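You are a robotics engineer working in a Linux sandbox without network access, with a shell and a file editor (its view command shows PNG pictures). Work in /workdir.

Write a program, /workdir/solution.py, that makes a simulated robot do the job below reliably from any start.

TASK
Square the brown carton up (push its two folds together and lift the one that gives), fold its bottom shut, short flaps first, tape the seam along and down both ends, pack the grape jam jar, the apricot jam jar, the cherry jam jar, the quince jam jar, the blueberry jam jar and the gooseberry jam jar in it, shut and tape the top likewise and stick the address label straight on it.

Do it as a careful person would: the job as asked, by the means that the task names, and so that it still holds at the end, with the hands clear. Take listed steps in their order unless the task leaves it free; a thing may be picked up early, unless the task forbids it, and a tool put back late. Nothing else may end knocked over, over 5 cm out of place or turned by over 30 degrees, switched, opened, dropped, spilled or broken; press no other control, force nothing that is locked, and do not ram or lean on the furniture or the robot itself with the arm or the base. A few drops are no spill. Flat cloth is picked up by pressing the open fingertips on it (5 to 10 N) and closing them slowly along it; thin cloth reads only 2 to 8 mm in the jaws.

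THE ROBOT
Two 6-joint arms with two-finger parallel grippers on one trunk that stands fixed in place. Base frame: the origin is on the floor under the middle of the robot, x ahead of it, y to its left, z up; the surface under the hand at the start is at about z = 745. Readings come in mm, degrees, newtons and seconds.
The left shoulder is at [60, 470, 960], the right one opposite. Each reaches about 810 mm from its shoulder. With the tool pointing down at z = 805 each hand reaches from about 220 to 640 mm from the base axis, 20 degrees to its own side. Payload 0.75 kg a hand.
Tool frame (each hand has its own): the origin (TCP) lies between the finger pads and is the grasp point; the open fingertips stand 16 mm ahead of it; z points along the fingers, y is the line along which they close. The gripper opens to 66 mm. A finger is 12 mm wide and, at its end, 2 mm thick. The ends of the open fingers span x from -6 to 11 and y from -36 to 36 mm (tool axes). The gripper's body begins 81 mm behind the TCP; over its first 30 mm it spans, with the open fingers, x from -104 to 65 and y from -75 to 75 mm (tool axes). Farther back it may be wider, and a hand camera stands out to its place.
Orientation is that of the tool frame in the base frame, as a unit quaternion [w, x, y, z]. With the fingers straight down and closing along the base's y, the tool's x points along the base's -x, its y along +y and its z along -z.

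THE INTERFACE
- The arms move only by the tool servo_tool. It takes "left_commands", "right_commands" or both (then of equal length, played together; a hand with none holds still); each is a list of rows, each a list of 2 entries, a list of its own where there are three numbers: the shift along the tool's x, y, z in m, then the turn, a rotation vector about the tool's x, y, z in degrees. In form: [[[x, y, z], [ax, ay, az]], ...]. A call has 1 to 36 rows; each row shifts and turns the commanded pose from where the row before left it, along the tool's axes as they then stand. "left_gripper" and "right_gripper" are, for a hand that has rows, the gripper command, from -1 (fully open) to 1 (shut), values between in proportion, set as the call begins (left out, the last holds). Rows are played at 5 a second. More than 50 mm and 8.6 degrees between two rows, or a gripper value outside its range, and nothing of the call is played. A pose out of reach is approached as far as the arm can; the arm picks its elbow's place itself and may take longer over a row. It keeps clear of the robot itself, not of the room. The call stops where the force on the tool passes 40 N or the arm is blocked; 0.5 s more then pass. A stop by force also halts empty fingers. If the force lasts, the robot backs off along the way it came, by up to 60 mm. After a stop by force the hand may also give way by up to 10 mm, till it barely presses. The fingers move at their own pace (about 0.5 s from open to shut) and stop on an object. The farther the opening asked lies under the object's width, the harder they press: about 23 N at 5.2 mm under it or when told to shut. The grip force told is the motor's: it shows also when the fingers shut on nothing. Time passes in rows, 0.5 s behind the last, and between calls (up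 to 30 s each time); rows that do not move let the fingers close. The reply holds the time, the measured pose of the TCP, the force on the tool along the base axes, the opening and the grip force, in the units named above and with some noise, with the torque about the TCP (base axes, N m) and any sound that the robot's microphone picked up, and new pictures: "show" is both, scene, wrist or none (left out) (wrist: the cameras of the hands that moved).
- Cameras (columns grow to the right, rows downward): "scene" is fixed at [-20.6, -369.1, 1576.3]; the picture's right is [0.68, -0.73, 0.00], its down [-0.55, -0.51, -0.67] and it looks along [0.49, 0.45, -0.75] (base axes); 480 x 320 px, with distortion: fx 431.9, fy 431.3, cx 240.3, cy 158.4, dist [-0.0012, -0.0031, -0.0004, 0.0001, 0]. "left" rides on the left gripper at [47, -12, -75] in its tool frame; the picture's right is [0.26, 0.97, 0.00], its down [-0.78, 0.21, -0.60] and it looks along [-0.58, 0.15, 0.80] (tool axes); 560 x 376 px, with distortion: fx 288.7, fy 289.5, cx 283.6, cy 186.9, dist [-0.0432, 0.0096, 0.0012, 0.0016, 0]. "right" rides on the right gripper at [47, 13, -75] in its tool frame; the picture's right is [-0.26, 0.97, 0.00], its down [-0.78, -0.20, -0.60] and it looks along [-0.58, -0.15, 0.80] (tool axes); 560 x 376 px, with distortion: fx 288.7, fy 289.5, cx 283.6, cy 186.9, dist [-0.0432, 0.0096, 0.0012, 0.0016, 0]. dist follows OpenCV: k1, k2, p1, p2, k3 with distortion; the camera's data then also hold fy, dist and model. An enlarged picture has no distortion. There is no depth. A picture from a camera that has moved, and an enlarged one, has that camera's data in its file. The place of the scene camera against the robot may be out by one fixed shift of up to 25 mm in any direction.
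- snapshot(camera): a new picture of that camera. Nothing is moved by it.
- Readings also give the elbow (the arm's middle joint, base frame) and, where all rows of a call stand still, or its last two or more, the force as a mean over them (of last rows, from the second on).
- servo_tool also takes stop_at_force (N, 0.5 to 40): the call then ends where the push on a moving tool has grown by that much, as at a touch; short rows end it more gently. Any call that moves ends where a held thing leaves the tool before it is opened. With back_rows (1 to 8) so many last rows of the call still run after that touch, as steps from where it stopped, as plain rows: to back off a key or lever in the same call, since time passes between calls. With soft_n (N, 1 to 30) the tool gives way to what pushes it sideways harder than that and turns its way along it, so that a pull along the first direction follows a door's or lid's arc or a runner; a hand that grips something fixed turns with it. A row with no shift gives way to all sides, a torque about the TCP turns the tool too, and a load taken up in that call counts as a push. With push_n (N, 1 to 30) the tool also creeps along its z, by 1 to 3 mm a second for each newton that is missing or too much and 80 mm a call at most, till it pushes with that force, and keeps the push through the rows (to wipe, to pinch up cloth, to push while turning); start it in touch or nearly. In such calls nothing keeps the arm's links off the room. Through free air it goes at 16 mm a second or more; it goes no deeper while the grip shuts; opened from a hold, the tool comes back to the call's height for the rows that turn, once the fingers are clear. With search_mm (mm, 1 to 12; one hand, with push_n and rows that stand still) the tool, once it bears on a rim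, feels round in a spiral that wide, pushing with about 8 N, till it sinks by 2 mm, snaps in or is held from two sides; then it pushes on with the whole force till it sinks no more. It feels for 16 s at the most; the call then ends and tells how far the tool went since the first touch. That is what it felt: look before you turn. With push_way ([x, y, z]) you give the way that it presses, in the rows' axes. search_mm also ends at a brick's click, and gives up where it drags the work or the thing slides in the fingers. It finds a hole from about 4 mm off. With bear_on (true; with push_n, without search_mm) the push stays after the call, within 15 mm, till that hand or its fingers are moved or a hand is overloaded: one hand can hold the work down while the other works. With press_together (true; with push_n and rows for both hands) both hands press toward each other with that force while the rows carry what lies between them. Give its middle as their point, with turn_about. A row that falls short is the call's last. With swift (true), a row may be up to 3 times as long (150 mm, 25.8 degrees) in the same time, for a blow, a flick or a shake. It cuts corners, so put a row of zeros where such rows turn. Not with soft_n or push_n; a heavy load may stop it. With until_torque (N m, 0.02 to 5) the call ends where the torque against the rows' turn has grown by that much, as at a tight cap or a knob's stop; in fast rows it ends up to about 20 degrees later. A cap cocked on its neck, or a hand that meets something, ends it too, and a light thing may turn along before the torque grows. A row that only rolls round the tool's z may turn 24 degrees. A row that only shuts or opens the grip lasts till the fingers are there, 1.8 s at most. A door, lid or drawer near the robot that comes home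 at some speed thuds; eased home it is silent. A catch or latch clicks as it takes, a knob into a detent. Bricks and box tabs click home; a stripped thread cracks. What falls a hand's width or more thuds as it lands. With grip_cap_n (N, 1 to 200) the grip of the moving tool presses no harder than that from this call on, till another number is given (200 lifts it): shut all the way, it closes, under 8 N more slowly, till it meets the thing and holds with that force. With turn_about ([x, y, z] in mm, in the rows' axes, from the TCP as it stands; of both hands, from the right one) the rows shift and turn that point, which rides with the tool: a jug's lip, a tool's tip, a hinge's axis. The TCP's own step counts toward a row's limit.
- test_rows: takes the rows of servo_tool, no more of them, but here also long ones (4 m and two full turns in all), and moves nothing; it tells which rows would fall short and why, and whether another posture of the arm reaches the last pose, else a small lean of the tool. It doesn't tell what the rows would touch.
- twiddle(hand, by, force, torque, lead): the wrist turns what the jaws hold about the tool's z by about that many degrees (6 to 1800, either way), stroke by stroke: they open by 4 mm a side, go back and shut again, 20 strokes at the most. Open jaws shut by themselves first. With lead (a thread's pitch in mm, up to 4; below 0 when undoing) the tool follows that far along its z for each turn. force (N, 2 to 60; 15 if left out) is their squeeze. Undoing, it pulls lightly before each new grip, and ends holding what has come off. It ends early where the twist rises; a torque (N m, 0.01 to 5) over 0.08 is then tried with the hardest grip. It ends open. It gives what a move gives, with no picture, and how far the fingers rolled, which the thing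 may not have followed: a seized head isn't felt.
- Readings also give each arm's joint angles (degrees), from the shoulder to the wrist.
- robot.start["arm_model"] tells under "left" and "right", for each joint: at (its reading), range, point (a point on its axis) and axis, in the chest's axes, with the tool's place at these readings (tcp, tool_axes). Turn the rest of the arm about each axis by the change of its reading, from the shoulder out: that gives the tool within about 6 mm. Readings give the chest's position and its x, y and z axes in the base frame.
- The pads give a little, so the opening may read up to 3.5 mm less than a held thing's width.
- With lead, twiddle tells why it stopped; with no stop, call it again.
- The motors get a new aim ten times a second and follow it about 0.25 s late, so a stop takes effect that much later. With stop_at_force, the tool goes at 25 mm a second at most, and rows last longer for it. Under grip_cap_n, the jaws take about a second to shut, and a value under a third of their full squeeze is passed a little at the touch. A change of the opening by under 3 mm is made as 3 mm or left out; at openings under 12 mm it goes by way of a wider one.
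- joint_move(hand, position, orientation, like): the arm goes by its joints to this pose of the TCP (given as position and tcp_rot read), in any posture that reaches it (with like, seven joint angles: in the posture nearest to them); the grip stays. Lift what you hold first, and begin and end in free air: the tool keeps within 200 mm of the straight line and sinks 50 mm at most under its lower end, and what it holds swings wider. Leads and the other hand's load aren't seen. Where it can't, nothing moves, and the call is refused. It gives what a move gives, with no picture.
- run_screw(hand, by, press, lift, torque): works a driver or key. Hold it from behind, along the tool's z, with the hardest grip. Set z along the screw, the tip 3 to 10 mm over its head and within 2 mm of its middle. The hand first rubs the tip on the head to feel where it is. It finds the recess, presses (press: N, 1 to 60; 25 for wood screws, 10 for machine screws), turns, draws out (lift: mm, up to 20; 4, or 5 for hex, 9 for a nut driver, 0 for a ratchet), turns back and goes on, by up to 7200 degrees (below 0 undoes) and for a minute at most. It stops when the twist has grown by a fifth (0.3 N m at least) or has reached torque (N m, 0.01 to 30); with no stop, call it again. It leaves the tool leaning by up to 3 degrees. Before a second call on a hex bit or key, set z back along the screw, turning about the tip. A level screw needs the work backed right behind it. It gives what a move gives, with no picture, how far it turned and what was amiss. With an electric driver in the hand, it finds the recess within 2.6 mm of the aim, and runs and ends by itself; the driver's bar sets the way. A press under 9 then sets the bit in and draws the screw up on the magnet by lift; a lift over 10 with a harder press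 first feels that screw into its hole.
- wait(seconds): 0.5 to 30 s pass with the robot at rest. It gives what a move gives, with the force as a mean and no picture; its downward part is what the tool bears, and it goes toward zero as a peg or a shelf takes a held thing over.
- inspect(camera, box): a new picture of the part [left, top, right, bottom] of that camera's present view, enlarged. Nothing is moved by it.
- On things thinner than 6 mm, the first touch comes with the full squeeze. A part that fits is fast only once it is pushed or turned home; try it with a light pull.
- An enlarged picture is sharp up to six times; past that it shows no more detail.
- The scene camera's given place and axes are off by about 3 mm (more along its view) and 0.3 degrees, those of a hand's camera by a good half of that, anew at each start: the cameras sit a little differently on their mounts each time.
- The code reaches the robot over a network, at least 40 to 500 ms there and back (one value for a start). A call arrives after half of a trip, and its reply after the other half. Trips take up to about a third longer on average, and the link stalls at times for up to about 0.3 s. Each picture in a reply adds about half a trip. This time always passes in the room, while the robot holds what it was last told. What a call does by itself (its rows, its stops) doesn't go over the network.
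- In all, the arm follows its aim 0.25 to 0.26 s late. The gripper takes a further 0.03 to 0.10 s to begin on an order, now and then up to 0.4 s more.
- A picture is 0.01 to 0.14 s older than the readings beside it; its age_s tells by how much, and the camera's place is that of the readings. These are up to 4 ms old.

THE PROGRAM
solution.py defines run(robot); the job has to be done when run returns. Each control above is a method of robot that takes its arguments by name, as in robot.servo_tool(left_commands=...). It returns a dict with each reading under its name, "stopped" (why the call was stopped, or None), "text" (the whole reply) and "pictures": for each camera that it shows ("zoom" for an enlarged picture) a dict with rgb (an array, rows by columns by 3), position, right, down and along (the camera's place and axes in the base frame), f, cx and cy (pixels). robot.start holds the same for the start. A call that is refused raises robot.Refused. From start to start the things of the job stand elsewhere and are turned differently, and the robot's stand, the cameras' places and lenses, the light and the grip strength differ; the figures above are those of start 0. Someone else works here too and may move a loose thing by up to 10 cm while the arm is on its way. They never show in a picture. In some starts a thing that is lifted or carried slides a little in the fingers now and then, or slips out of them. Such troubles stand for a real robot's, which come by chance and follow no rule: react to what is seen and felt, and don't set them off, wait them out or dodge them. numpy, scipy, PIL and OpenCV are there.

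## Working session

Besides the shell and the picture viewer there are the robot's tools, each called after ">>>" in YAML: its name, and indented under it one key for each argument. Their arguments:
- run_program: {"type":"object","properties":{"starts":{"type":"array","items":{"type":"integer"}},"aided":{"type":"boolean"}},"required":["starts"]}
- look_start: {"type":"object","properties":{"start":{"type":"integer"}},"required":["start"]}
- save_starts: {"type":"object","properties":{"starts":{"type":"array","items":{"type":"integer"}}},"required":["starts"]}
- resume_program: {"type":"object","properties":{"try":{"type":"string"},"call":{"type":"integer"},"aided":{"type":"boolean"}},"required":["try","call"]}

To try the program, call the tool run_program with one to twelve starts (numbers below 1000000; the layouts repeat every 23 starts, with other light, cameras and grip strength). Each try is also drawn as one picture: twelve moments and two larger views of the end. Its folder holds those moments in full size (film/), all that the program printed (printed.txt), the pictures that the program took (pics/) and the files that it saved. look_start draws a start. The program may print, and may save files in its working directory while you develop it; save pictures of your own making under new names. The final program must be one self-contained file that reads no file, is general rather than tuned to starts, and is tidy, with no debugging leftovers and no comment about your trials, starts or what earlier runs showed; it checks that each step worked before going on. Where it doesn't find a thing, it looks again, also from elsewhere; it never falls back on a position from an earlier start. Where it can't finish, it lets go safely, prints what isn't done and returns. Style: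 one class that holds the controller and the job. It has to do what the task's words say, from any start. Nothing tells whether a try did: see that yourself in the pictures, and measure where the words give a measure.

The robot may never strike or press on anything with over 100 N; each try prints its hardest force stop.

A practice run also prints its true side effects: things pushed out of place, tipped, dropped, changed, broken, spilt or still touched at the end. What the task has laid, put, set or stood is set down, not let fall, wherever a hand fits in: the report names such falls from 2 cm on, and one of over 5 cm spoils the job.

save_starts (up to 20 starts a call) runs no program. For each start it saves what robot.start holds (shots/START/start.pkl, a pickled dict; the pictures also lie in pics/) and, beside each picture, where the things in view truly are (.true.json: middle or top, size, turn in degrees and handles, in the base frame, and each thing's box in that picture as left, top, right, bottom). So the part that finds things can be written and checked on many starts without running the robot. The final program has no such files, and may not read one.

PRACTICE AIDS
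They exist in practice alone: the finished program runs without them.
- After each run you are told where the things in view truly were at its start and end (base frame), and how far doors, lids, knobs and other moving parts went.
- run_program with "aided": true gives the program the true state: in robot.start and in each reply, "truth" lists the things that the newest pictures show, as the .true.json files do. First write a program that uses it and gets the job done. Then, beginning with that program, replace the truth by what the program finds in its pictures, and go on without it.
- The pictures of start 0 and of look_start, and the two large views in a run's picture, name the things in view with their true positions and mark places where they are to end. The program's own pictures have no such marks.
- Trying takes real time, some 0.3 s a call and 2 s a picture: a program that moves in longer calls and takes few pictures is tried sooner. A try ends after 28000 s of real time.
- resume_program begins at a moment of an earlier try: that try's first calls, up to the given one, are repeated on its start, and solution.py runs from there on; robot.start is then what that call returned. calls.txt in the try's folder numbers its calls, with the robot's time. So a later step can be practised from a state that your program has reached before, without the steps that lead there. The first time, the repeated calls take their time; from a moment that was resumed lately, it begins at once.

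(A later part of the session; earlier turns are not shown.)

```bash
cd /workdir && cat p1_geo.py
```

```text
"""Set up a flat carton, pack six jam jars in it, tape it shut and label it."""
from functools import cache, partial
from heapq import heappop, heappush
from itertools import product, takewhile

import cv2
import numpy as np
from scipy.optimize import least_squares, linear_sum_assignment
from scipy.spatial.transform import Rotation

HANDS = ("left", "right")
SIDE = {"left": -1, "right": 1}
EX, EY, EZ = np.eye(3)
TABLE = 745.0

# The arm: its six joints leave out the third reading, which never moves.
LIMITS = np.array([[-175, 175], [-104, 70], [2, 178], [-175, 175], [-105, 126], [-175, 175.0]])
PEDESTAL, UPPER_ARM, FOREARM, HAND, ELBOW_BEND = 127.0, 305.94, 300.0, 199.7, 11.31
FRICTION = np.array([0.245, 0.19, 0.41, 0.09, 0.09, 0.26])
FRICTION_OF_LOAD = np.array([0, 0.37, 0, 0, 0, 0])
SOFTNESS = np.array([0.65, 0.169, 0.144, 0.58, 0.412, 0.93])
LEVERS = np.array([8, 8, 6, 3, 3.5, 0.8])
TIP = np.array([3, 0, 16.0])
CAMERA = np.array([47, 0, -75.0])
NO_LOAD = 0.0, np.zeros(3), np.zeros((0, 3))

# The carton: half its inner length and width, its board, and its flaps (long, short).
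LONG, SHORT, BOARD = 100.0, 70.0, 3.5
HINGE, FLAP = (48.5, 44.5), (70.0, 71.0)
OPEN, SHUT = (0, 0, 0, 0), (90, 90, 90, 90)
WORK_YAW = -31.5

# The jars in the order of packing, and where they go in the carton.
JARS = ("grape", "apricot", "cherry", "quince", "blueberry", "gooseberry")
SLOTS = ((1, -1), (-1, -1), (1, 1), (-1, 1), (0, -1), (0, 1))
JAR_RADIUS, JAR_HEIGHT, LID_LEVEL = 25.0, 57.0, TABLE + 67

# The tape gun in its own frame: from the middle of the handle, x toward the roller and z along the roll's axis.
ROLL, ROLLER = np.array([126, 24, 0.0]), np.array([234.5, -34, 0.0])
GUN_LEVEL, GUN_MASS, GUN_CENTRE = TABLE + 29, 0.62, np.array([109, 28, 0.0])

LABEL_LENGTH, LABEL_WIDTH, LABEL_LEVEL = 114.0, 76.0, TABLE + 75


# ---------------------------------------------------------------------- vectors and poses

def vec(*a):
    return np.array(a, float)


def unit(v):
    return np.asarray(v, float) / np.linalg.norm(v)


def rot(axis, degrees=1.0):
    return cv2.Rodrigues(np.asarray(axis, float) * np.radians(degrees))[0]


def rotvec(R):
    return Rotation.from_matrix(R).as_rotvec(degrees=True)


def cos(degrees):
    return np.cos(np.radians(degrees))


def sin(degrees):
    return np.sin(np.radians(degrees))


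def wrap(degrees):
    return (degrees + 180) % 360 - 180


def heading(yaw):
    return vec(cos(yaw), sin(yaw), 0)


def yaw_of(way):
    return np.degrees(np.arctan2(way[1], way[0]))


def slant(toward, lean):
    """The way down, leaning by so many degrees toward a level way."""
    return toward * sin(lean) - EZ * cos(lean)


def frame(z, x=None, y=None):
    """Axes with the given z, and x or y as near as may be to the one given."""
    z = unit(z)
    if x is None:
        x = np.cross(y, z)
    x = unit(x - z * (z @ x))
    return np.c_[x, np.cross(z, x), z]


def down(yaw=0.0, pitch=0.0, roll=0.0):
    """Tool axes with the fingers down; a negative pitch leans them toward the yaw's way."""
    return rot(EZ, yaw) @ rot(EY, pitch) @ rot(EX, roll) @ np.diag([-1.0, 1, -1])


def tips_at(point, R):
    """The pose that has the middle of the fingertips at the point."""
    return point - R @ TIP, R


def moved(pose, by):
    return pose[0] + by, pose[1]


def backed(pose, distance):
    return moved(pose, -distance * pose[1][:, 2])


def fork(point, way, lean, side, roll, width):
    """The rear finger's pad at the point, to push along a level way; the hand leans back, and aside by `side`."""
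    R = rot(way, side) @ frame(slant(way, lean), x=roll * np.cross(way, EZ))
    across = R[:, 1] * np.sign(R[:, 1] @ way)
    return tips_at(point + across * width / 2 + 6 * abs(sin(side)) * EZ, R)


def claw(point, way, aside, rise, roll):
    """One open finger's pad at the point, facing along the way and upward; the hand comes in from aside."""
    face = (way * cos(12) - aside * sin(12)) * cos(22) + EZ * sin(22)
    level = unit(np.cross(EZ, face))
    level *= np.sign(level @ aside)
    upward = np.cross(face, level)
    back = level * cos(rise) + upward * np.sign(upward[2]) * sin(rise)
    R = frame(-back * cos(5) - face * sin(5), y=roll * (face * cos(5) - back * sin(5)))
    return tips_at(point + R @ vec(-6 * np.sign(R[:, 0] @ way), 33 * roll, 0), R)


def looking(target, yaw, rise, distance, roll=0):
    """The pose from which the hand's camera sees the target clear of the fingers."""
    way = slant(heading(yaw), 90 - rise)
    R = rot(way, roll) @ down(yaw, rise - 60)
    return target - distance * way - R @ CAMERA, R


def line(start, waypoints, step=30.0, turn=6.0, about=TIP):
    """Poses along straight legs, on which the tool point `about` moves evenly."""
    (p0, R0), poses = start, []
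    for p, R in waypoints:
        v, a, b = rotvec(R0.T @ R), p0 + R0 @ about, p + R @ about
        n = int(np.ceil(max(1, np.linalg.norm(p - p0) / step, np.linalg.norm(v) / turn)))
        for t in np.arange(1, n + 1) / n:
            Rt = R0 @ rot(v, t)
            poses.append((a + (b - a) * t - Rt @ about, Rt))
        p0, R0 = p, R
    return poses


def best(options, score, enough=10.0):
    """The first option that scores enough, else the best one, with its score."""
    top = None, -999.0
    for option in options:
        value = score(option)
        if value >= enough:
            return option, value
        if value > top[1] + 0.3:
            top = option, value
    return top


# ---------------------------------------------------------------------- the arms

def arm_at(hand, tilt=(0, 0)):
    """An arm's side, shoulder and base axes, with its pedestal tilted about x and y."""
    axes = rot((*tilt, 0))
    return SIDE[hand], vec(60, -470 * SIDE[hand], 960 - PEDESTAL) + PEDESTAL * axes[:, 2], axes


AS_READ = {hand: arm_at(hand) for hand in HANDS}


def chain(arm, q):
    """Elbow, wrist, tool axes and joint axes at these joint angles."""
    s, shoulder, base = arm
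    R1 = base @ rot(EZ, s * q[0])
    R3 = R1 @ rot(EY, q[1] + q[2])
    R4 = R3 @ rot(EZ, s * q[3])
    R = R4 @ rot(EY, q[4]) @ rot(EZ, s * q[5])
    elbow = shoulder + R1 @ vec(sin(q[1] + ELBOW_BEND), 0, cos(q[1] + ELBOW_BEND)) * UPPER_ARM
    axes = np.array([s * R1[:, 2], R1[:, 1], R1[:, 1], s * R3[:, 2], R4[:, 1], s * R[:, 2]])
    return elbow, elbow + R3[:, 2] * FOREARM, R, axes


def fk(arm, q):
    _, wrist, R, _ = chain(arm, q)
    return wrist + R[:, 2] * HAND, R


def ik(arm, pose, near=None, flip=0):
    """Joint angles for a pose: those nearest to `near`, else with the given wrist flip; None if out of reach."""
    (s, shoulder, base), (p, R) = arm, pose
    w = (p - R[:, 2] * HAND - shoulder) @ base
    d = np.linalg.norm(w)
    if not 60 < d < UPPER_ARM + FOREARM - 1:
        return None
    lift = np.degrees(np.arccos((UPPER_ARM**2 + d * d - FOREARM**2) / (2 * UPPER_ARM * d)))
    bend = np.degrees(np.arccos((UPPER_ARM**2 + FOREARM**2 - d * d) / (2 * UPPER_ARM * FOREARM)))
    q1, q2, q3 = yaw_of(w), np.degrees(np.arccos(w[2] / d)) - lift - ELBOW_BEND, 180 - bend + ELBOW_BEND
    M = (base @ rot(EZ, q1) @ rot(EY, q2 + q3)).T @ R
    q4, q5, q6 = yaw_of(M[:, 2]), np.degrees(np.arccos(np.clip(M[2, 2], -1, 1))), yaw_of((-M[2, 0], M[2, 1]))
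    both = [vec(s * q1, q2, q3, s * q4, q5, s * q6),
            vec(s * q1, q2, q3, s * wrap(q4 + 180), -q5, s * wrap(q6 + 180))]
    if near is None:
        return both[flip]
    return min((near + wrap(q - near) for q in both), key=lambda q: abs(q - near).sum())


def follow(arm, poses, q):
    """Joint angles along the poses, going on from q; None if one is out of reach."""
    angles = []
    for pose in poses:
        q = None if q is None else ik(arm, pose, q)
        if q is None:
            return None
        angles.append(q)
    return np.array(angles)


def margin(q):
    """Degrees left to the nearest joint limit."""
    return -999.0 if q is None else min((q - LIMITS[:, 0]).min(), (LIMITS[:, 1] - q).min())


def comfort(angles):
    """How far a run of joint angles keeps from the limits, a straight wrist and a straight elbow."""
    if angles is None:
        return -999.0
    return 2 * min(margin(angles) - 6, (angles[:, 4] * np.sign(angles[0, 4])).min() - 10, angles[:, 2].min() - 28)


def sag(arm, q, load, push):
    """Degrees by which each joint gives way to gravity and to the tool's push.

    The load is a mass and its place in the tool; the push is a force in the base frame and its place in the tool.
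    """
    elbow, wrist, R, axes = chain(arm, q)
    shoulder, weight = arm[1], -9.81 * EZ
    forces = [((shoulder + elbow) / 2, 0.55 * weight), ((elbow + wrist) / 2, 0.78 * weight),
              (wrist + R @ vec(-9, 0, 95), 0.87 * weight), (wrist + R @ (load[1] + HAND * EZ), load[0] * weight),
              (wrist + R @ (push[3:] + HAND * EZ), -push[:3])]
    places, forces = np.array(forces).transpose(1, 0, 2)
    pivots = zip([shoulder] * 2 + [elbow] + [wrist] * 3, (0, 0, 1, 2, 2, 2), axes)
    return SOFTNESS * [np.cross(places[k:] - pivot, forces[k:]).sum(0) @ axis for pivot, k, axis in pivots] / 1000


# ---------------------------------------------------------------------- shapes and distances

def block(low, high, place=(0, 0, 0), axes=np.eye(3)):
    """A box from corner to corner in the given frame, as its middle, axes and half sizes."""
    low, high = vec(*low), vec(*high)
    return place + axes @ (low + high) / 2, axes, abs(high - low) / 2


def skin(blocks, spacing=20.0):
    """Points all over the faces of the blocks."""
    points = []
    for middle, axes, half in blocks:
        grid = np.stack(np.meshgrid(*[np.linspace(-1, 1, 2 + int(2 * h / spacing)) for h in half]), -1).reshape(-1, 3)
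        points.append(middle + (grid[abs(grid).max(1) == 1] * half) @ axes.T)
    return np.concatenate(points)


def gaps(points, blocks):
    """Each point's distance from the nearest block; negative inside one."""
    out = np.full(len(points), 99.0)
    centre, radius = (points.max(0) + points.min(0)) / 2, np.linalg.norm(np.ptp(points, axis=0)) / 2
    for middle, axes, half in blocks:
        if (abs((centre - middle) @ axes) - half).max() < radius + 40:
            d = abs((points - middle) @ axes) - half
            out = np.minimum(out, np.sqrt((np.maximum(d, 0) ** 2).sum(1)) + np.minimum(d.max(1), 0))
    return out


# The gripper's body in the tool frame: rail, hand camera, depth camera and motor.
BODY = [block((-22, -75, -108), (22, 75, -81)), block((20, -28, -104), (65, 28, -76)),
        block((-104, -23, -147), (-40, 23, -103)), block((-42, -32, -200), (28, 32, -108))]
BODY_SKIN = skin(BODY, 24)
PLATFORM = block((-300, -700, 774), (184, 700, 840))
TABLE_TOP = block((0, -900, TABLE - 99), (999, 900, TABLE))
GUN = [block((-65, -11, -15), (70, 11, 15)), block((70, -30, -29), (180, 78, 29)),
       block((150, -47, -29), (246, 0, 29))]


def finger_skin(width):
    """Points on the edges of both tapered fingers, from their tips back."""
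    t = np.linspace(0, 90, 10)
    x, inner, outer = np.minimum(6 + 0.33 * t, 30), 0.09 * t, np.minimum(2 + 0.42 * t, 24)
    return np.stack([np.c_[TIP[0] + a * x, b * (width / 2 + y), TIP[2] - t]
                     for a in (-1, 1) for b in (-1, 1) for y in (inner, outer)], 1).reshape(-1, 3)


def clearance(arm, q, blocks, width=66.0):
    """The distance of hand and forearm from the blocks; only the fingers may come down to the table."""
    elbow, wrist, R, _ = chain(arm, q)
    hand = wrist + (np.r_[BODY_SKIN, finger_skin(width)] + HAND * EZ) @ R.T
    return min(gaps(hand, blocks).min(), gaps(np.linspace(wrist, elbow, 9), blocks).min() - 42,
               hand[:len(BODY_SKIN), 2].min() - TABLE)


def arm_blocks(arm, q):
    elbow, wrist, R, _ = chain(arm, q)
    p = wrist + HAND * R[:, 2]
    return [(p + R @ middle, R, half) for middle, _, half in BODY] + [
        block((-20, -45, -81), (20, 45, -20), p, R),
        block((-40, -40, -30), (40, 40, FOREARM), wrist, frame(elbow - wrist, x=EZ + 0.01))]


# ---------------------------------------------------------------------- the carton

def carton(x, y, yaw, roll=0, skew=90, upper=OPEN, lower=OPEN):
    """A carton's state. Its own z runs from the lower to the upper flaps; `skew` is 90 when it is square.

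    The flaps are given by how far they are folded in, on the walls at its -y, +x, +y and -x.
    """
    return vec(x, y, yaw, roll, skew, *upper, *lower)


def carton_corners(state):
    side = vec(cos(state[4]), sin(state[4]), 0)
    return [a * LONG * EX + b * SHORT * side for a, b in ((-1, -1), (1, -1), (1, 1), (-1, 1))]


def own_plates(state):
    """The four walls and the eight flaps as blocks, in the carton's own frame."""
    corners, walls, flaps = carton_corners(state), [], [[], []]
    for k in range(4):
        a, b = corners[k], corners[(k + 1) % 4]
        half, hinge = (LONG, SHORT)[k % 2], HINGE[k % 2]
        along = (b - a) / (2 * half)
        axes = np.array([[along[0], -along[1], 0], [along[1], along[0], 0], [0, 0, 1]])
        middle = (a + b) / 2 - BOARD / 2 * axes[:, 1]
        walls.append((middle, axes, vec(half, BOARD / 2, hinge)))
        for end, sign in enumerate((1, -1)):
            turned = axes @ rot(EX, -sign * state[5 + 4 * end + k])
            flaps[end].append((middle + sign * (hinge * EZ + FLAP[k % 2] / 2 * turned[:, 2]), turned,
                               vec(half - 2, BOARD / 2, FLAP[k % 2] / 2)))
    return walls + flaps[0] + flaps[1]


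def carton_pose(state, own=None):
    """The carton's middle and axes as it rests on the table."""
    K = rot(EZ, state[2]) @ rot(EX, state[3])
    lowest = min(K[2] @ middle - abs(K[2] @ axes) @ half for middle, axes, half in own or own_plates(state))
    return vec(state[0], state[1], TABLE - lowest), K


def plates(state):
    own = own_plates(state)
    M, K = carton_pose(state, own)
    return [(M + K @ middle, K @ axes, half) for middle, axes, half in own]


def hinge_of(M, way, long):
    """The middle of the upper hinge whose flap folds along the way."""
    return M - ((SHORT if long else LONG) + BOARD / 2) * way + HINGE[not long] * EZ


def on_flap(M, way, long, angle, radius):
    """A point on the outside of that flap, folded in by the angle."""
    return hinge_of(M, way, long) + rot(np.cross(EZ, way), angle) @ (radius * EZ - BOARD / 2 * way)


def pinching(state, flap, angle, radius, along, lean, roll):
    """The jaws on an upper flap of the upright carton, from above and leaning along the flap."""
    middle, axes, half = plates(state)[flap]
    way, edge = axes[:, 1], -axes[:, 0]
    turn = rot(edge, angle)
    return tips_at(middle + half[2] * EZ + turn @ (radius * EZ + along * edge),
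                   turn @ frame(slant(edge, lean), y=roll * way))


def changed(state, place=None, yaw=None, roll=None, skew=None, upper=None):
    new = state.copy()
    for part, value in ((slice(2), place), (2, yaw), (3, roll), (4, skew), (slice(5, 9), upper)):
        if value is not None:
            new[part] = value
    return new


def outline(*states):
    return np.concatenate([skin(plates(state), 40) for state in states])


def ground(state):
    """The point of the table under the carton's middle, and the level ways along and across the carton."""
    return vec(state[0], state[1], TABLE), heading(state[2]), heading(state[2] + 90)


def diagonal(skew):
    """The length of the diagonal between the two folds, and its angle from the long walls."""
    half = LONG * EX + SHORT * heading(skew)
    return 2 * np.linalg.norm(half), yaw_of(half)


# ---------------------------------------------------------------------- how the hands meet the carton

def squeezing(hand, turn, along, state, gap=0, up=0):
    """Both open fingers against the edge of the flat that faces this way from its length."""
    middle, out, edge = ground(changed(state, yaw=state[2] + turn))
    half = LONG + SHORT + 2 if turn % 180 == 0 else HINGE[0] + FLAP[0]
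    out = out * -SIDE[hand]
    return tips_at(middle + along * edge + (half + gap + 6) * out + (up + 1) * EZ, frame(slant(-out, 8), x=-out))


def pinning(side, state, turn, roll, across, height):
    """The shut fingers, aslant, on the ledge by which the flat's lower flap juts out on the right (side 1) or left."""
    middle, u, v = ground(state)
    v = side * v
    way = rot(EZ, side * turn) @ v
    R = frame(slant(way, 45), x=roll * np.cross(way, EZ))
    return tips_at(middle - 80 * u - (across + 1 + 6 * abs(sin(turn))) * v + (height + 1.4) * EZ, R)


def hooking(side, aside, rise, state, angle, beyond=0, radius=2 * SHORT):
    """One finger behind the flat's far fold, which has risen by the angle."""
    middle, u, v = ground(state)
    point = middle + (LONG - SHORT + beyond + radius * cos(angle)) * u + side * aside * v + radius * sin(angle) * EZ
    return claw(point, -u, side * v, rise, side)


def cradling(hand, place, skew, gap=0):
    """The half-open jaws round a fold of the standing tube, whose folds lie left and right of the place."""
    length, angle = diagonal(skew)
    out = -SIDE[hand] * heading(90 - angle + skew / 2)
    point = vec(*place, TABLE + 138) - SIDE[hand] * (length / 2 + gap) * EY
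    R = frame(slant(-out, 60), x=-EZ)
    return tips_at(point + out * (BOARD - 13 * cos(skew / 2)) / sin(skew / 2) + 6 * R[:, 0] * np.sign(R[:, 0] @ out), R)


def carrying(start, end, lift, flap, along, turn, pitch, roll):
    """Poses that take an upper long flap in the jaws, lift the carton by it and set it down in another state.

    The jaws bend the flap outward: by the pitch as they take it, and then by as much as the carton's weight does.
    """
    own, outward = own_plates(start), (flap - 1) * EY
    point = own[flap][0] + vec(along, 0, HINGE[0] + 14)

    def holding(share, bend):
        (M, K), bent = carton_pose(start + (end - start) * share, own), rot(np.cross(EZ, outward), bend)
        return tips_at(M + K @ point, K @ bent @ frame(rot(EY, turn) @ -EZ, y=roll * EY))

    taking, down_again = holding(0, pitch), moved(holding(1, 8), 3 * EZ)
    held = [moved(holding(share, 10), lift * EZ) for share in np.linspace(max(pitch - 10, 0) / 90, 1, 10)]
    landing = moved(down_again, 14 * EZ - 14 * rot(EZ, end[2]) @ outward)
    return [moved(taking, 75 * carton_pose(start, own)[1][:, 2]), taking, *held, landing, down_again, backed(down_again, 80)]


def folding(M, way, long, width, along, lean, side, roll, angle, radius, out=0):
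    """A finger's pad on the outside of a flap."""
    point = on_flap(M, way, long, angle, radius) + along * np.cross(EZ, way) - out * way
    return fork(point, way, lean, side, roll, width)


def creeping(M, way, along, side, roll, angle, radius, out=0, lean=None):
    """The shut fingers on the outside of a long flap, with the hand far over to one end of it."""
    edge = np.cross(EZ, way)
    lean = np.interp(angle, (0, 90), (28, 10)) if lean is None else lean
    point = on_flap(M, way, True, angle, radius) + along * edge - out * way + 6 * sin(side) * EZ
    return tips_at(point, rot(edge, -lean) @ frame(slant(edge, side), y=roll * way))


def tipping(hand, roll, point, yaw, swing, gap):
    """A finger's pad on an end wall, level with the point."""
    way = -SIDE[hand] * heading(yaw)
    R = rot(heading(yaw), -swing) @ frame(slant(way, 30), x=roll * heading(yaw + 90))
    return tips_at(point - (LONG + BOARD + gap) * way + 33 * R[:, 1] * np.sign(R[:, 1] @ way), R)


def gun_axes(u, tilt):
    """The gun's axes as it runs against the way u, roller down; a negative tilt has the roller trail."""
    x, z = slant(-u, tilt), np.cross(u, EZ)
    return np.c_[x, np.cross(z, x), z]
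```

```bash
cd /workdir && cat p3_ctl.py
```

```text
class Packer:
    """The controller of both arms, the camera work and the job.

    Whatever goes wrong in a step raises RuntimeError; the step is then tried anew from a fresh look.
    """

    def __init__(self, robot):
        self.robot, self.last = robot, robot.start
        self.arm = dict(AS_READ)
        self.errors = {hand: np.zeros(14) for hand in HANDS}
        self.load = {hand: NO_LOAD for hand in HANDS}
        self.command, self.q, self.slack, self.push = {}, {}, {}, {}
        self.things = {"unseen": [block((0, -900, 0), (900, 900, TABLE + 110)),
                                  block((0, -320, 0), (20, 320, 400), vec(590, 0, TABLE), rot(EY, 20))]}
        self.box = self.gun = self.gun_home = self.grasp = self.label = None
        self.jars = {}
        for hand in HANDS:
            self.resync(hand)

    # ------------------------------------------------------------------ arm control

    def call(self, tool, **arguments):
        reply = getattr(self.robot, tool)(**arguments)
        if "left_position" in reply:
            self.last = reply
        return reply

    def read_pose(self, hand):
        w, x, y, z = self.last[hand + "_tcp_rot"]
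        return vec(*self.last[hand + "_position"]), Rotation.from_quat([x, y, z, w]).as_matrix()

    def read_joints(self, hand):
        q = np.delete(vec(*self.last[hand + "_joint angles"]), 2)
        exact = ik(AS_READ[hand], self.read_pose(hand), q)
        return q if exact is None or abs(exact - q).max() > 1 else exact

    def measured(self, hand):
        """Where the tool truly is."""
        return fk(self.arm[hand], self.read_joints(hand) + self.errors[hand][:6])

    def aim(self, hand):
        """Where the tool was last meant to be."""
        return fk(self.arm[hand], self.q[hand])

    def lag(self, hand, spot=TIP):
        """How far a point of the tool is from where it was meant to be."""
        (p, R), (p0, R0) = self.measured(hand), self.aim(hand)
        return p + R @ spot - p0 - R0 @ spot

    def resync(self, hand):
        """Take the present pose as the commanded one, as the robot does after a stop."""
        self.command[hand] = self.read_pose(hand)
        self.q[hand] = self.read_joints(hand) + self.errors[hand][:6]
        self.slack[hand], self.push[hand] = np.zeros(6), np.r_[0, 0, 0, TIP]

    def motor_pose(self, hand):
        """The pose to command so that the soft joints come to their aim against gravity, friction and the push."""
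        give = sag(self.arm[hand], self.q[hand], self.load[hand], self.push[hand])
        drag = (FRICTION + FRICTION_OF_LOAD * abs(give)) * self.slack[hand]
        return fk(AS_READ[hand], self.q[hand] - give + drag - self.errors[hand][:6])

    def check(self, reply, hands):
        short = [hand for hand in hands if f"{hand} hand out of reach" in reply["text"]]
        for hand in HANDS if reply["stopped"] else short:
            self.resync(hand)
        if reply["stopped"] or short:
            raise RuntimeError(reply["stopped"] or f"the {short[0]} hand fell short")

    def play(self, paths, grips=None, pushes=None, **options):
        """Move the hands through their lists of poses together, let them come to rest, and tell what was heard.

        On the way each hand's push goes over to the one given: a force and, if not the fingertips, its place.
        """
        count, plans, heard = max(len(poses) for poses in paths.values()), {}, ""
        for hand, poses in paths.items():
            angles = follow(self.arm[hand], poses, self.q[hand])
            if angles is None or margin(angles - self.errors[hand][:6]) < 1.5:
                raise RuntimeError(f"the {hand} hand can't reach its place")
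            angles = [self.q[hand], *angles] + [angles[-1]] * (count + 2 - len(poses))
            slack, old, plans[hand] = self.slack[hand], self.push[hand], []
            new = np.r_[(pushes or {}).get(hand, old), TIP][:6]
            for k, (before, q) in enumerate(zip(angles, angles[1:])):
                slack = np.clip(slack + (q - before) / 0.15, -1, 1)
                plans[hand].append((q, slack, old + (new - old) * min(1, (k + 1) / count)))
            plans[hand].append((angles[-1], np.zeros(6), new))
        for first in range(0, count + 3, 36):
            arguments = dict(options)
            for hand, plan in plans.items():
                rows = arguments[hand + "_commands"] = []
                for self.q[hand], self.slack[hand], self.push[hand] in plan[first:first + 36]:
                    (p0, R0), (p, R) = self.command[hand], self.motor_pose(hand)
                    share = 1 / max(1, np.linalg.norm(p - p0) / 49, np.linalg.norm(rotvec(R0.T @ R)) / 8.5)
                    shift, turn = share * (p - p0), share * rotvec(R0.T @ R)
                    rows.append([(shift @ R0 / 1000).tolist(), turn.tolist()])
                    self.command[hand] = p0 + shift, R0 @ rot(turn)
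                if hand in (grips or {}):
                    arguments[hand + "_gripper"] = float(1 - np.clip(grips[hand], 0, 66) / 33)
            reply = self.call("servo_tool", **arguments)
            self.check(reply, paths)
            heard += str(reply.get("heard", ""))
        return heard

    def move(self, hand, *waypoints, step=20.0, turn=6.0, about=TIP, grip=None, push=None, **options):
        poses = line(self.aim(hand), waypoints or [self.aim(hand)] * 2, step, turn, about)
        return self.play({hand: poses}, None if grip is None else {hand: grip},
                         None if push is None else {hand: np.r_[push, about]}, **options)

    def move_both(self, makers, *keys, step=12.0, grip=None, pushes=None):
        """Both hands go in step through the poses that their makers give for the keys."""
        paths = {hand: [self.aim(hand)] for hand in HANDS}
        for key in keys:
            legs = {hand: line(paths[hand][-1], [makers[hand](*key)], step) for hand in HANDS}
            count = max(len(leg) for leg in legs.values())
            for hand, leg in legs.items():
                (p0, R0), (p, R) = paths[hand][-1], leg[-1]
                paths[hand] += [tips_at((p0 + R0 @ TIP) * (1 - t) + (p + R @ TIP) * t, R0 @ rot(rotvec(R0.T @ R), t))
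                                for t in np.arange(1, count + 1) / count]
        self.play({hand: poses[1:] for hand, poses in paths.items()},
                  None if grip is None else dict.fromkeys(HANDS, grip), pushes)

    def shift(self, hand, by, **options):
        return self.move(hand, moved(self.aim(hand), by), **options)

    def grip(self, hand, width, **options):
        self.move(hand, grip=width, **options)
        return self.last[hand + "_gripper_width"]

    def settle(self, hand, within=1.2):
        """In free air, close up on the aim."""
        for _ in range(4):
            if np.linalg.norm(self.lag(hand)) < within:
                return
            error = self.q[hand] - self.read_joints(hand) - self.errors[hand][:6]
            self.slack[hand] = np.sign(error) * (abs(error) * LEVERS > within / 4)
            self.play({hand: [self.aim(hand)]})

    def bear(self, hand, force, spot=TIP, most=12.0):
        """Press with the force, and tell how far from the aim the surface was met; the aim goes there."""
        way, total = unit(force), 0.0
        self.move(hand, push=force, about=spot)
        for _ in range(3):
            further = np.clip(total + self.lag(hand, spot) @ way, -most, most) - total
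            if abs(further) < 1.5:
                break
            self.shift(hand, further * way, step=3)
            total += further
        return total * way

    def swing(self, hand, q):
        """Go straight to these joint angles, by the joints."""
        before = self.q[hand]
        self.q[hand], self.slack[hand], self.push[hand] = q, np.zeros(6), np.r_[0, 0, 0, TIP]
        position, axes = self.motor_pose(hand)
        x, y, z, w = Rotation.from_matrix(axes).as_quat().tolist()
        try:
            reply = self.call("joint_move", hand=hand, position=position.tolist(), orientation=[w, x, y, z],
                              like=np.insert(q - self.errors[hand][:6], 2, 0).tolist())
        except self.robot.Refused:
            self.q[hand] = before
            return False
        self.command[hand] = position, axes
        self.check(reply, [hand])
        if abs(self.read_joints(hand) + self.errors[hand][:6] - q).max() > 15:
            self.q[hand] = ik(self.arm[hand], self.aim(hand), self.read_joints(hand))
            raise RuntimeError(f"the {hand} arm came into another posture")
        return True

    # ------------------------------------------------------------------ planning

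    def fixed(self, *but):
        """Blocks round everything on the table but the carton and the things named."""
        return [PLATFORM] + [b for name, blocks in self.things.items() if name not in but for b in blocks]

    def other_arm(self, hand):
        other = HANDS[hand == "left"]
        return arm_blocks(self.arm[other], self.q[other])

    def around(self, hand):
        """Blocks round all that a hand has to keep clear of on its way."""
        return self.fixed() + self.other_arm(hand) + ([] if self.box is None else plates(self.box))

    def suits(self, hand, poses, blocks=None, width=66.0, q=None):
        """How well a path suits the arm (below 0: not at all), and its joint angles in the best posture."""
        arm = self.arm[hand]
        if any(ik(arm, pose) is None for pose in poses):
            return -999.0, None
        poses = line(poses[0], poses, 35, 12)
        firsts = [ik(arm, poses[0], flip=flip) for flip in (0, 1)] if q is None else [q]
        angles = max((follow(arm, poses, first) for first in firsts), key=comfort)
        value, blocks = comfort(angles), self.fixed() if blocks is None else blocks
        if value > -15 and blocks:
            value = min(value, min(clearance(arm, q, blocks, width) for q in angles) - 3)
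        return value, angles

    def choose(self, hand, maker, options, keys, blocks=None, width=66.0):
        """The maker of poses bound to the option that suits the arm at the keys, and how well it does."""
        def score(option):
            return self.suits(hand, [maker(*option, *key) for key in keys], blocks, width)[0]

        option, value = best(options, score)
        self.note("choose", hand, round(value), option)
        return partial(maker, *option or ()), value

    def plan(self, hand, *arguments, **options):
        maker, value = self.choose(hand, *arguments, **options)
        if value < -8:
            raise RuntimeError(f"the {hand} hand has no room")
        return maker

    def room(self, hand, q, blocks):
        """The distance of the arm and its load from the blocks."""
        room, points = clearance(self.arm[hand], q, blocks), self.load[hand][2]
        if len(points):
            p, R = fk(self.arm[hand], q)
            room = min(room, gaps(p + points @ R.T, blocks).min())
        return room

    def route(self, hand, goal):
        """Joint angles by way of which the arm gets to the goal through free air."""
        arm, start = self.arm[hand], self.q[hand]
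        blocks = self.around(hand) + [TABLE_TOP]
        ends = [(q, self.room(hand, q, blocks)) for q in (start, goal)]

        def free(a, b):
            return all(self.room(hand, q, blocks) >= min(30, *[room - 3 + abs(q - end).max() / 2 for end, room in ends])
                       for q in np.linspace(a, b, 3 + int(abs(b - a).max() / 3))[1:-1])

        def exits(q):
            pose = fk(arm, q)
            ways = [ik(arm, moved(backed(pose, back), up * EZ), q)
                    for up, back in ((70, 0), (50, 50), (0, 80), (150, 0), (130, 80))]
            return [[]] + [[way] for way in ways if margin(way) > 6 and free(q, way)]

        if free(start, goal):
            return [goal]
        random = np.random.default_rng(0)
        pairs = sorted(product(exits(start), exits(goal)), key=lambda pair: len(pair[0] + pair[1]))
        for attempt in range(len(pairs) + 600):
            (out, back), between = pairs[attempt % len(pairs)], []
            if attempt >= len(pairs):
                share = random.random(6) if attempt % 2 else random.random()
                q = start + (goal - start) * share + random.normal([0, -15, -10, 0, 0, 0], [15, 15, 15, 20, 20, 20])
                if margin(q) < 8 or abs(q[4]) < 12 or q[2] < 30 or self.room(hand, q, blocks) < 30:
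                    continue
                between = [q]
            legs = (out or [start]) + between + (back or [goal])
            if all(free(a, b) for a, b in zip(legs, legs[1:])):
                return out + between + back + [goal]
        raise RuntimeError(f"the {hand} arm finds no free way")

    def go(self, hand, *poses):
        """Travel through free air to the first pose, in the posture that suits all of them best."""
        value, angles = self.suits(hand, poses, [])
        if value < -10:
            raise RuntimeError(f"the {hand} hand can't reach its place")
        legs = self.route(hand, angles[0])
        while legs:
            if self.swing(hand, legs[0]):
                legs.pop(0)
            elif abs(legs[0] - self.q[hand]).max() > 8:
                legs.insert(0, (legs[0] + self.q[hand]) / 2)
            else:
                raise RuntimeError(f"the {hand} arm finds no free way")

    def go_both(self, makers, keys):
        for hand in HANDS:
            self.go(hand, *[makers[hand](*key) for key in keys])

    def park(self, hand):
        """Take the hand aside, to where its camera overlooks the middle of the table."""
        pose = looking(vec(360, 0, TABLE + 80), 78 * SIDE[hand], 45, 520)
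        if np.linalg.norm(self.aim(hand)[0] - pose[0]) > 20:
            self.go(hand, pose)
        if self.last[hand + "_gripper_width"] < 60:
            self.grip(hand, 66)
```

```bash
cd /workdir && sed -n 250,325p p5_job.py
```

```text
        self.play({hand: line(self.aim(hand), [hands[hand](first[hand], 55, out) for out in (18, 4)], 12)
                   for hand in HANDS}, dict.fromkeys(HANDS, 44))
        for hand in HANDS:
            sweep = [hands[hand](angle, 54) for angle in np.linspace(first[hand], deepest, 9)]
            self.move(hand, *sweep, *sweep[:1:-1], step=12)
        self.move_both(hands, (20, 95, 10))
        self.find_carton(changed(self.box, upper=(self.box[5], 55, self.box[7], 55)))
        if min(self.box[6], self.box[8]) < 30:
            raise RuntimeError("a short flap stays up")

    def hold_short_flaps(self):
        """The open right hand holds both short flaps down, one under each finger; returns its pose over them."""
        M, u, v = self.upright()
        left = partial(folding, M, u, False, 0, 20, 35, 0, 1)
        right = partial(folding, M, -u, False, 66, 15, 0, -14, -1)
        self.go("left", left(20, 85), left(90, 42))
        self.go("right", right(30, 90), right(92, 66), moved(right(92, 67), 60 * EZ))
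        self.confirm()
        self.move("left", left(45, 50), left(70, 44), left(93, 42), step=12, grip=0)
        self.move("right", right(35, 55), right(45, 52), right(70, 52), right(92, 54), step=12, grip=66)
        self.move("right", moved(right(92, 69), -3 * EZ), step=5, push=-6 * EZ)
        self.move("left", left(70, 44), left(45, 50), left(10, 95, 10), step=12)
        self.box = changed(self.box, upper=(self.box[5], 90, self.box[7], 90))
        self.note_state()
        return moved(right(92, 67), 70 * EZ)

    def shut_flaps(self, empty):
        """Shut the upper flaps, short ones first; the left hand ends astride the seam and holds them."""
        self.crease_short_flaps(115 if empty else 106)
        above = self.hold_short_flaps()
        (M, u, v), beside = self.upright(), self.fixed() + self.other_arm("left")
        if empty:
            roll = self.plan("left", lambda along, lean, roll, angle: pinching(self.box, 2, angle, 16, along, lean, roll),
                             product((-70, -55), (55, 45), (1, -1)), [(0,), (25,), (45,)], beside)
            self.go("left", backed(roll(0), 70), roll(45))
            self.move("left", roll(0), step=15, grip=40)
            self.grip("left", 0)
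            self.move("left", *map(roll, range(5, 46, 5)), push=-8 * EZ)
            self.move("left", *map(roll, range(40, 24, -5)), push=0 * EZ)
            self.grip("left", 30)
            self.move("left", backed(roll(22), 70))
            self.note_state()
        left = self.plan("left", partial(creeping, M, -v), product((-50, -65), (45, 50), (1, -1)),
                         [(0, 95, 25), (0, 60), (25, 58), (48, 52)], beside)
        self.go("left", left(0, 95, 25), left(90, 50))
        self.move("left", left(0, 62, 20), step=12, grip=0)
        self.move("left", *[left(angle, 60) for angle in (0, 8, 15, 22, 30)], left(40, 55), left(48, 52), step=8)
        self.note_state()
        self.box = changed(self.box, upper=(self.box[5], 80, 48, 80))
        self.move("right", above, step=12, push=0 * EZ)
        self.go("right", (M - 150 * v + 30 * u + 210 * EZ, above[1]))
        self.move("left", left(60, 50), left(75, 48), left(91, 45), step=8, push=-20 * EZ)
        self.box = changed(self.box, upper=(self.box[5], 90, 90, 90))
        self.note_state()

        def pushing(side, roll, angle, radius, out=0, along=0):
            return folding(M, v, True, 0, along, 30, side, roll, angle, radius, out)

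        right = self.plan("right", pushing, product((0, 10, -10, 20, -20, 30, -30), (-1, 1)),
                          [(0, 95, 30), (0, 50), (45, 50), (90, 50, 0, -45)], self.fixed() + self.other_arm("right"))
        self.go("right", right(0, 95, 30), right(90, 50))
        self.move("right", right(0, 60, 20), step=12, grip=0)
        self.move("right", *[right(angle, 61) for angle in (0, 8, 15, 22, 30)], step=8)
        self.move("right", right(45, 50), right(60, 50), right(75, 52, 0, -45), right(92, 48, 0, -45),
                  step=8, push=-10 * EZ)
        self.note_state()
        astride = partial(creeping, M, -v, -15, 50, left.args[-1], lean=0)
        self.move("left", astride(78, 55), step=12, push=0 * EZ)
        self.move("left", moved(astride(90, 72), 10 * EZ), step=4, grip=66)
        self.move("left", astride(90, 72), step=4, push=-25 * EZ)
        self.move("right", right(60, 55, 0, -45), right(20, 90, 20, -45), step=12, push=0 * EZ)
        self.find_carton(changed(self.box, upper=SHUT), hands=["right"])
        if self.box[5:9].min() < 80:
            raise RuntimeError("a flap has sprung open")

    # ------------------------------------------------------------------ tape
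```

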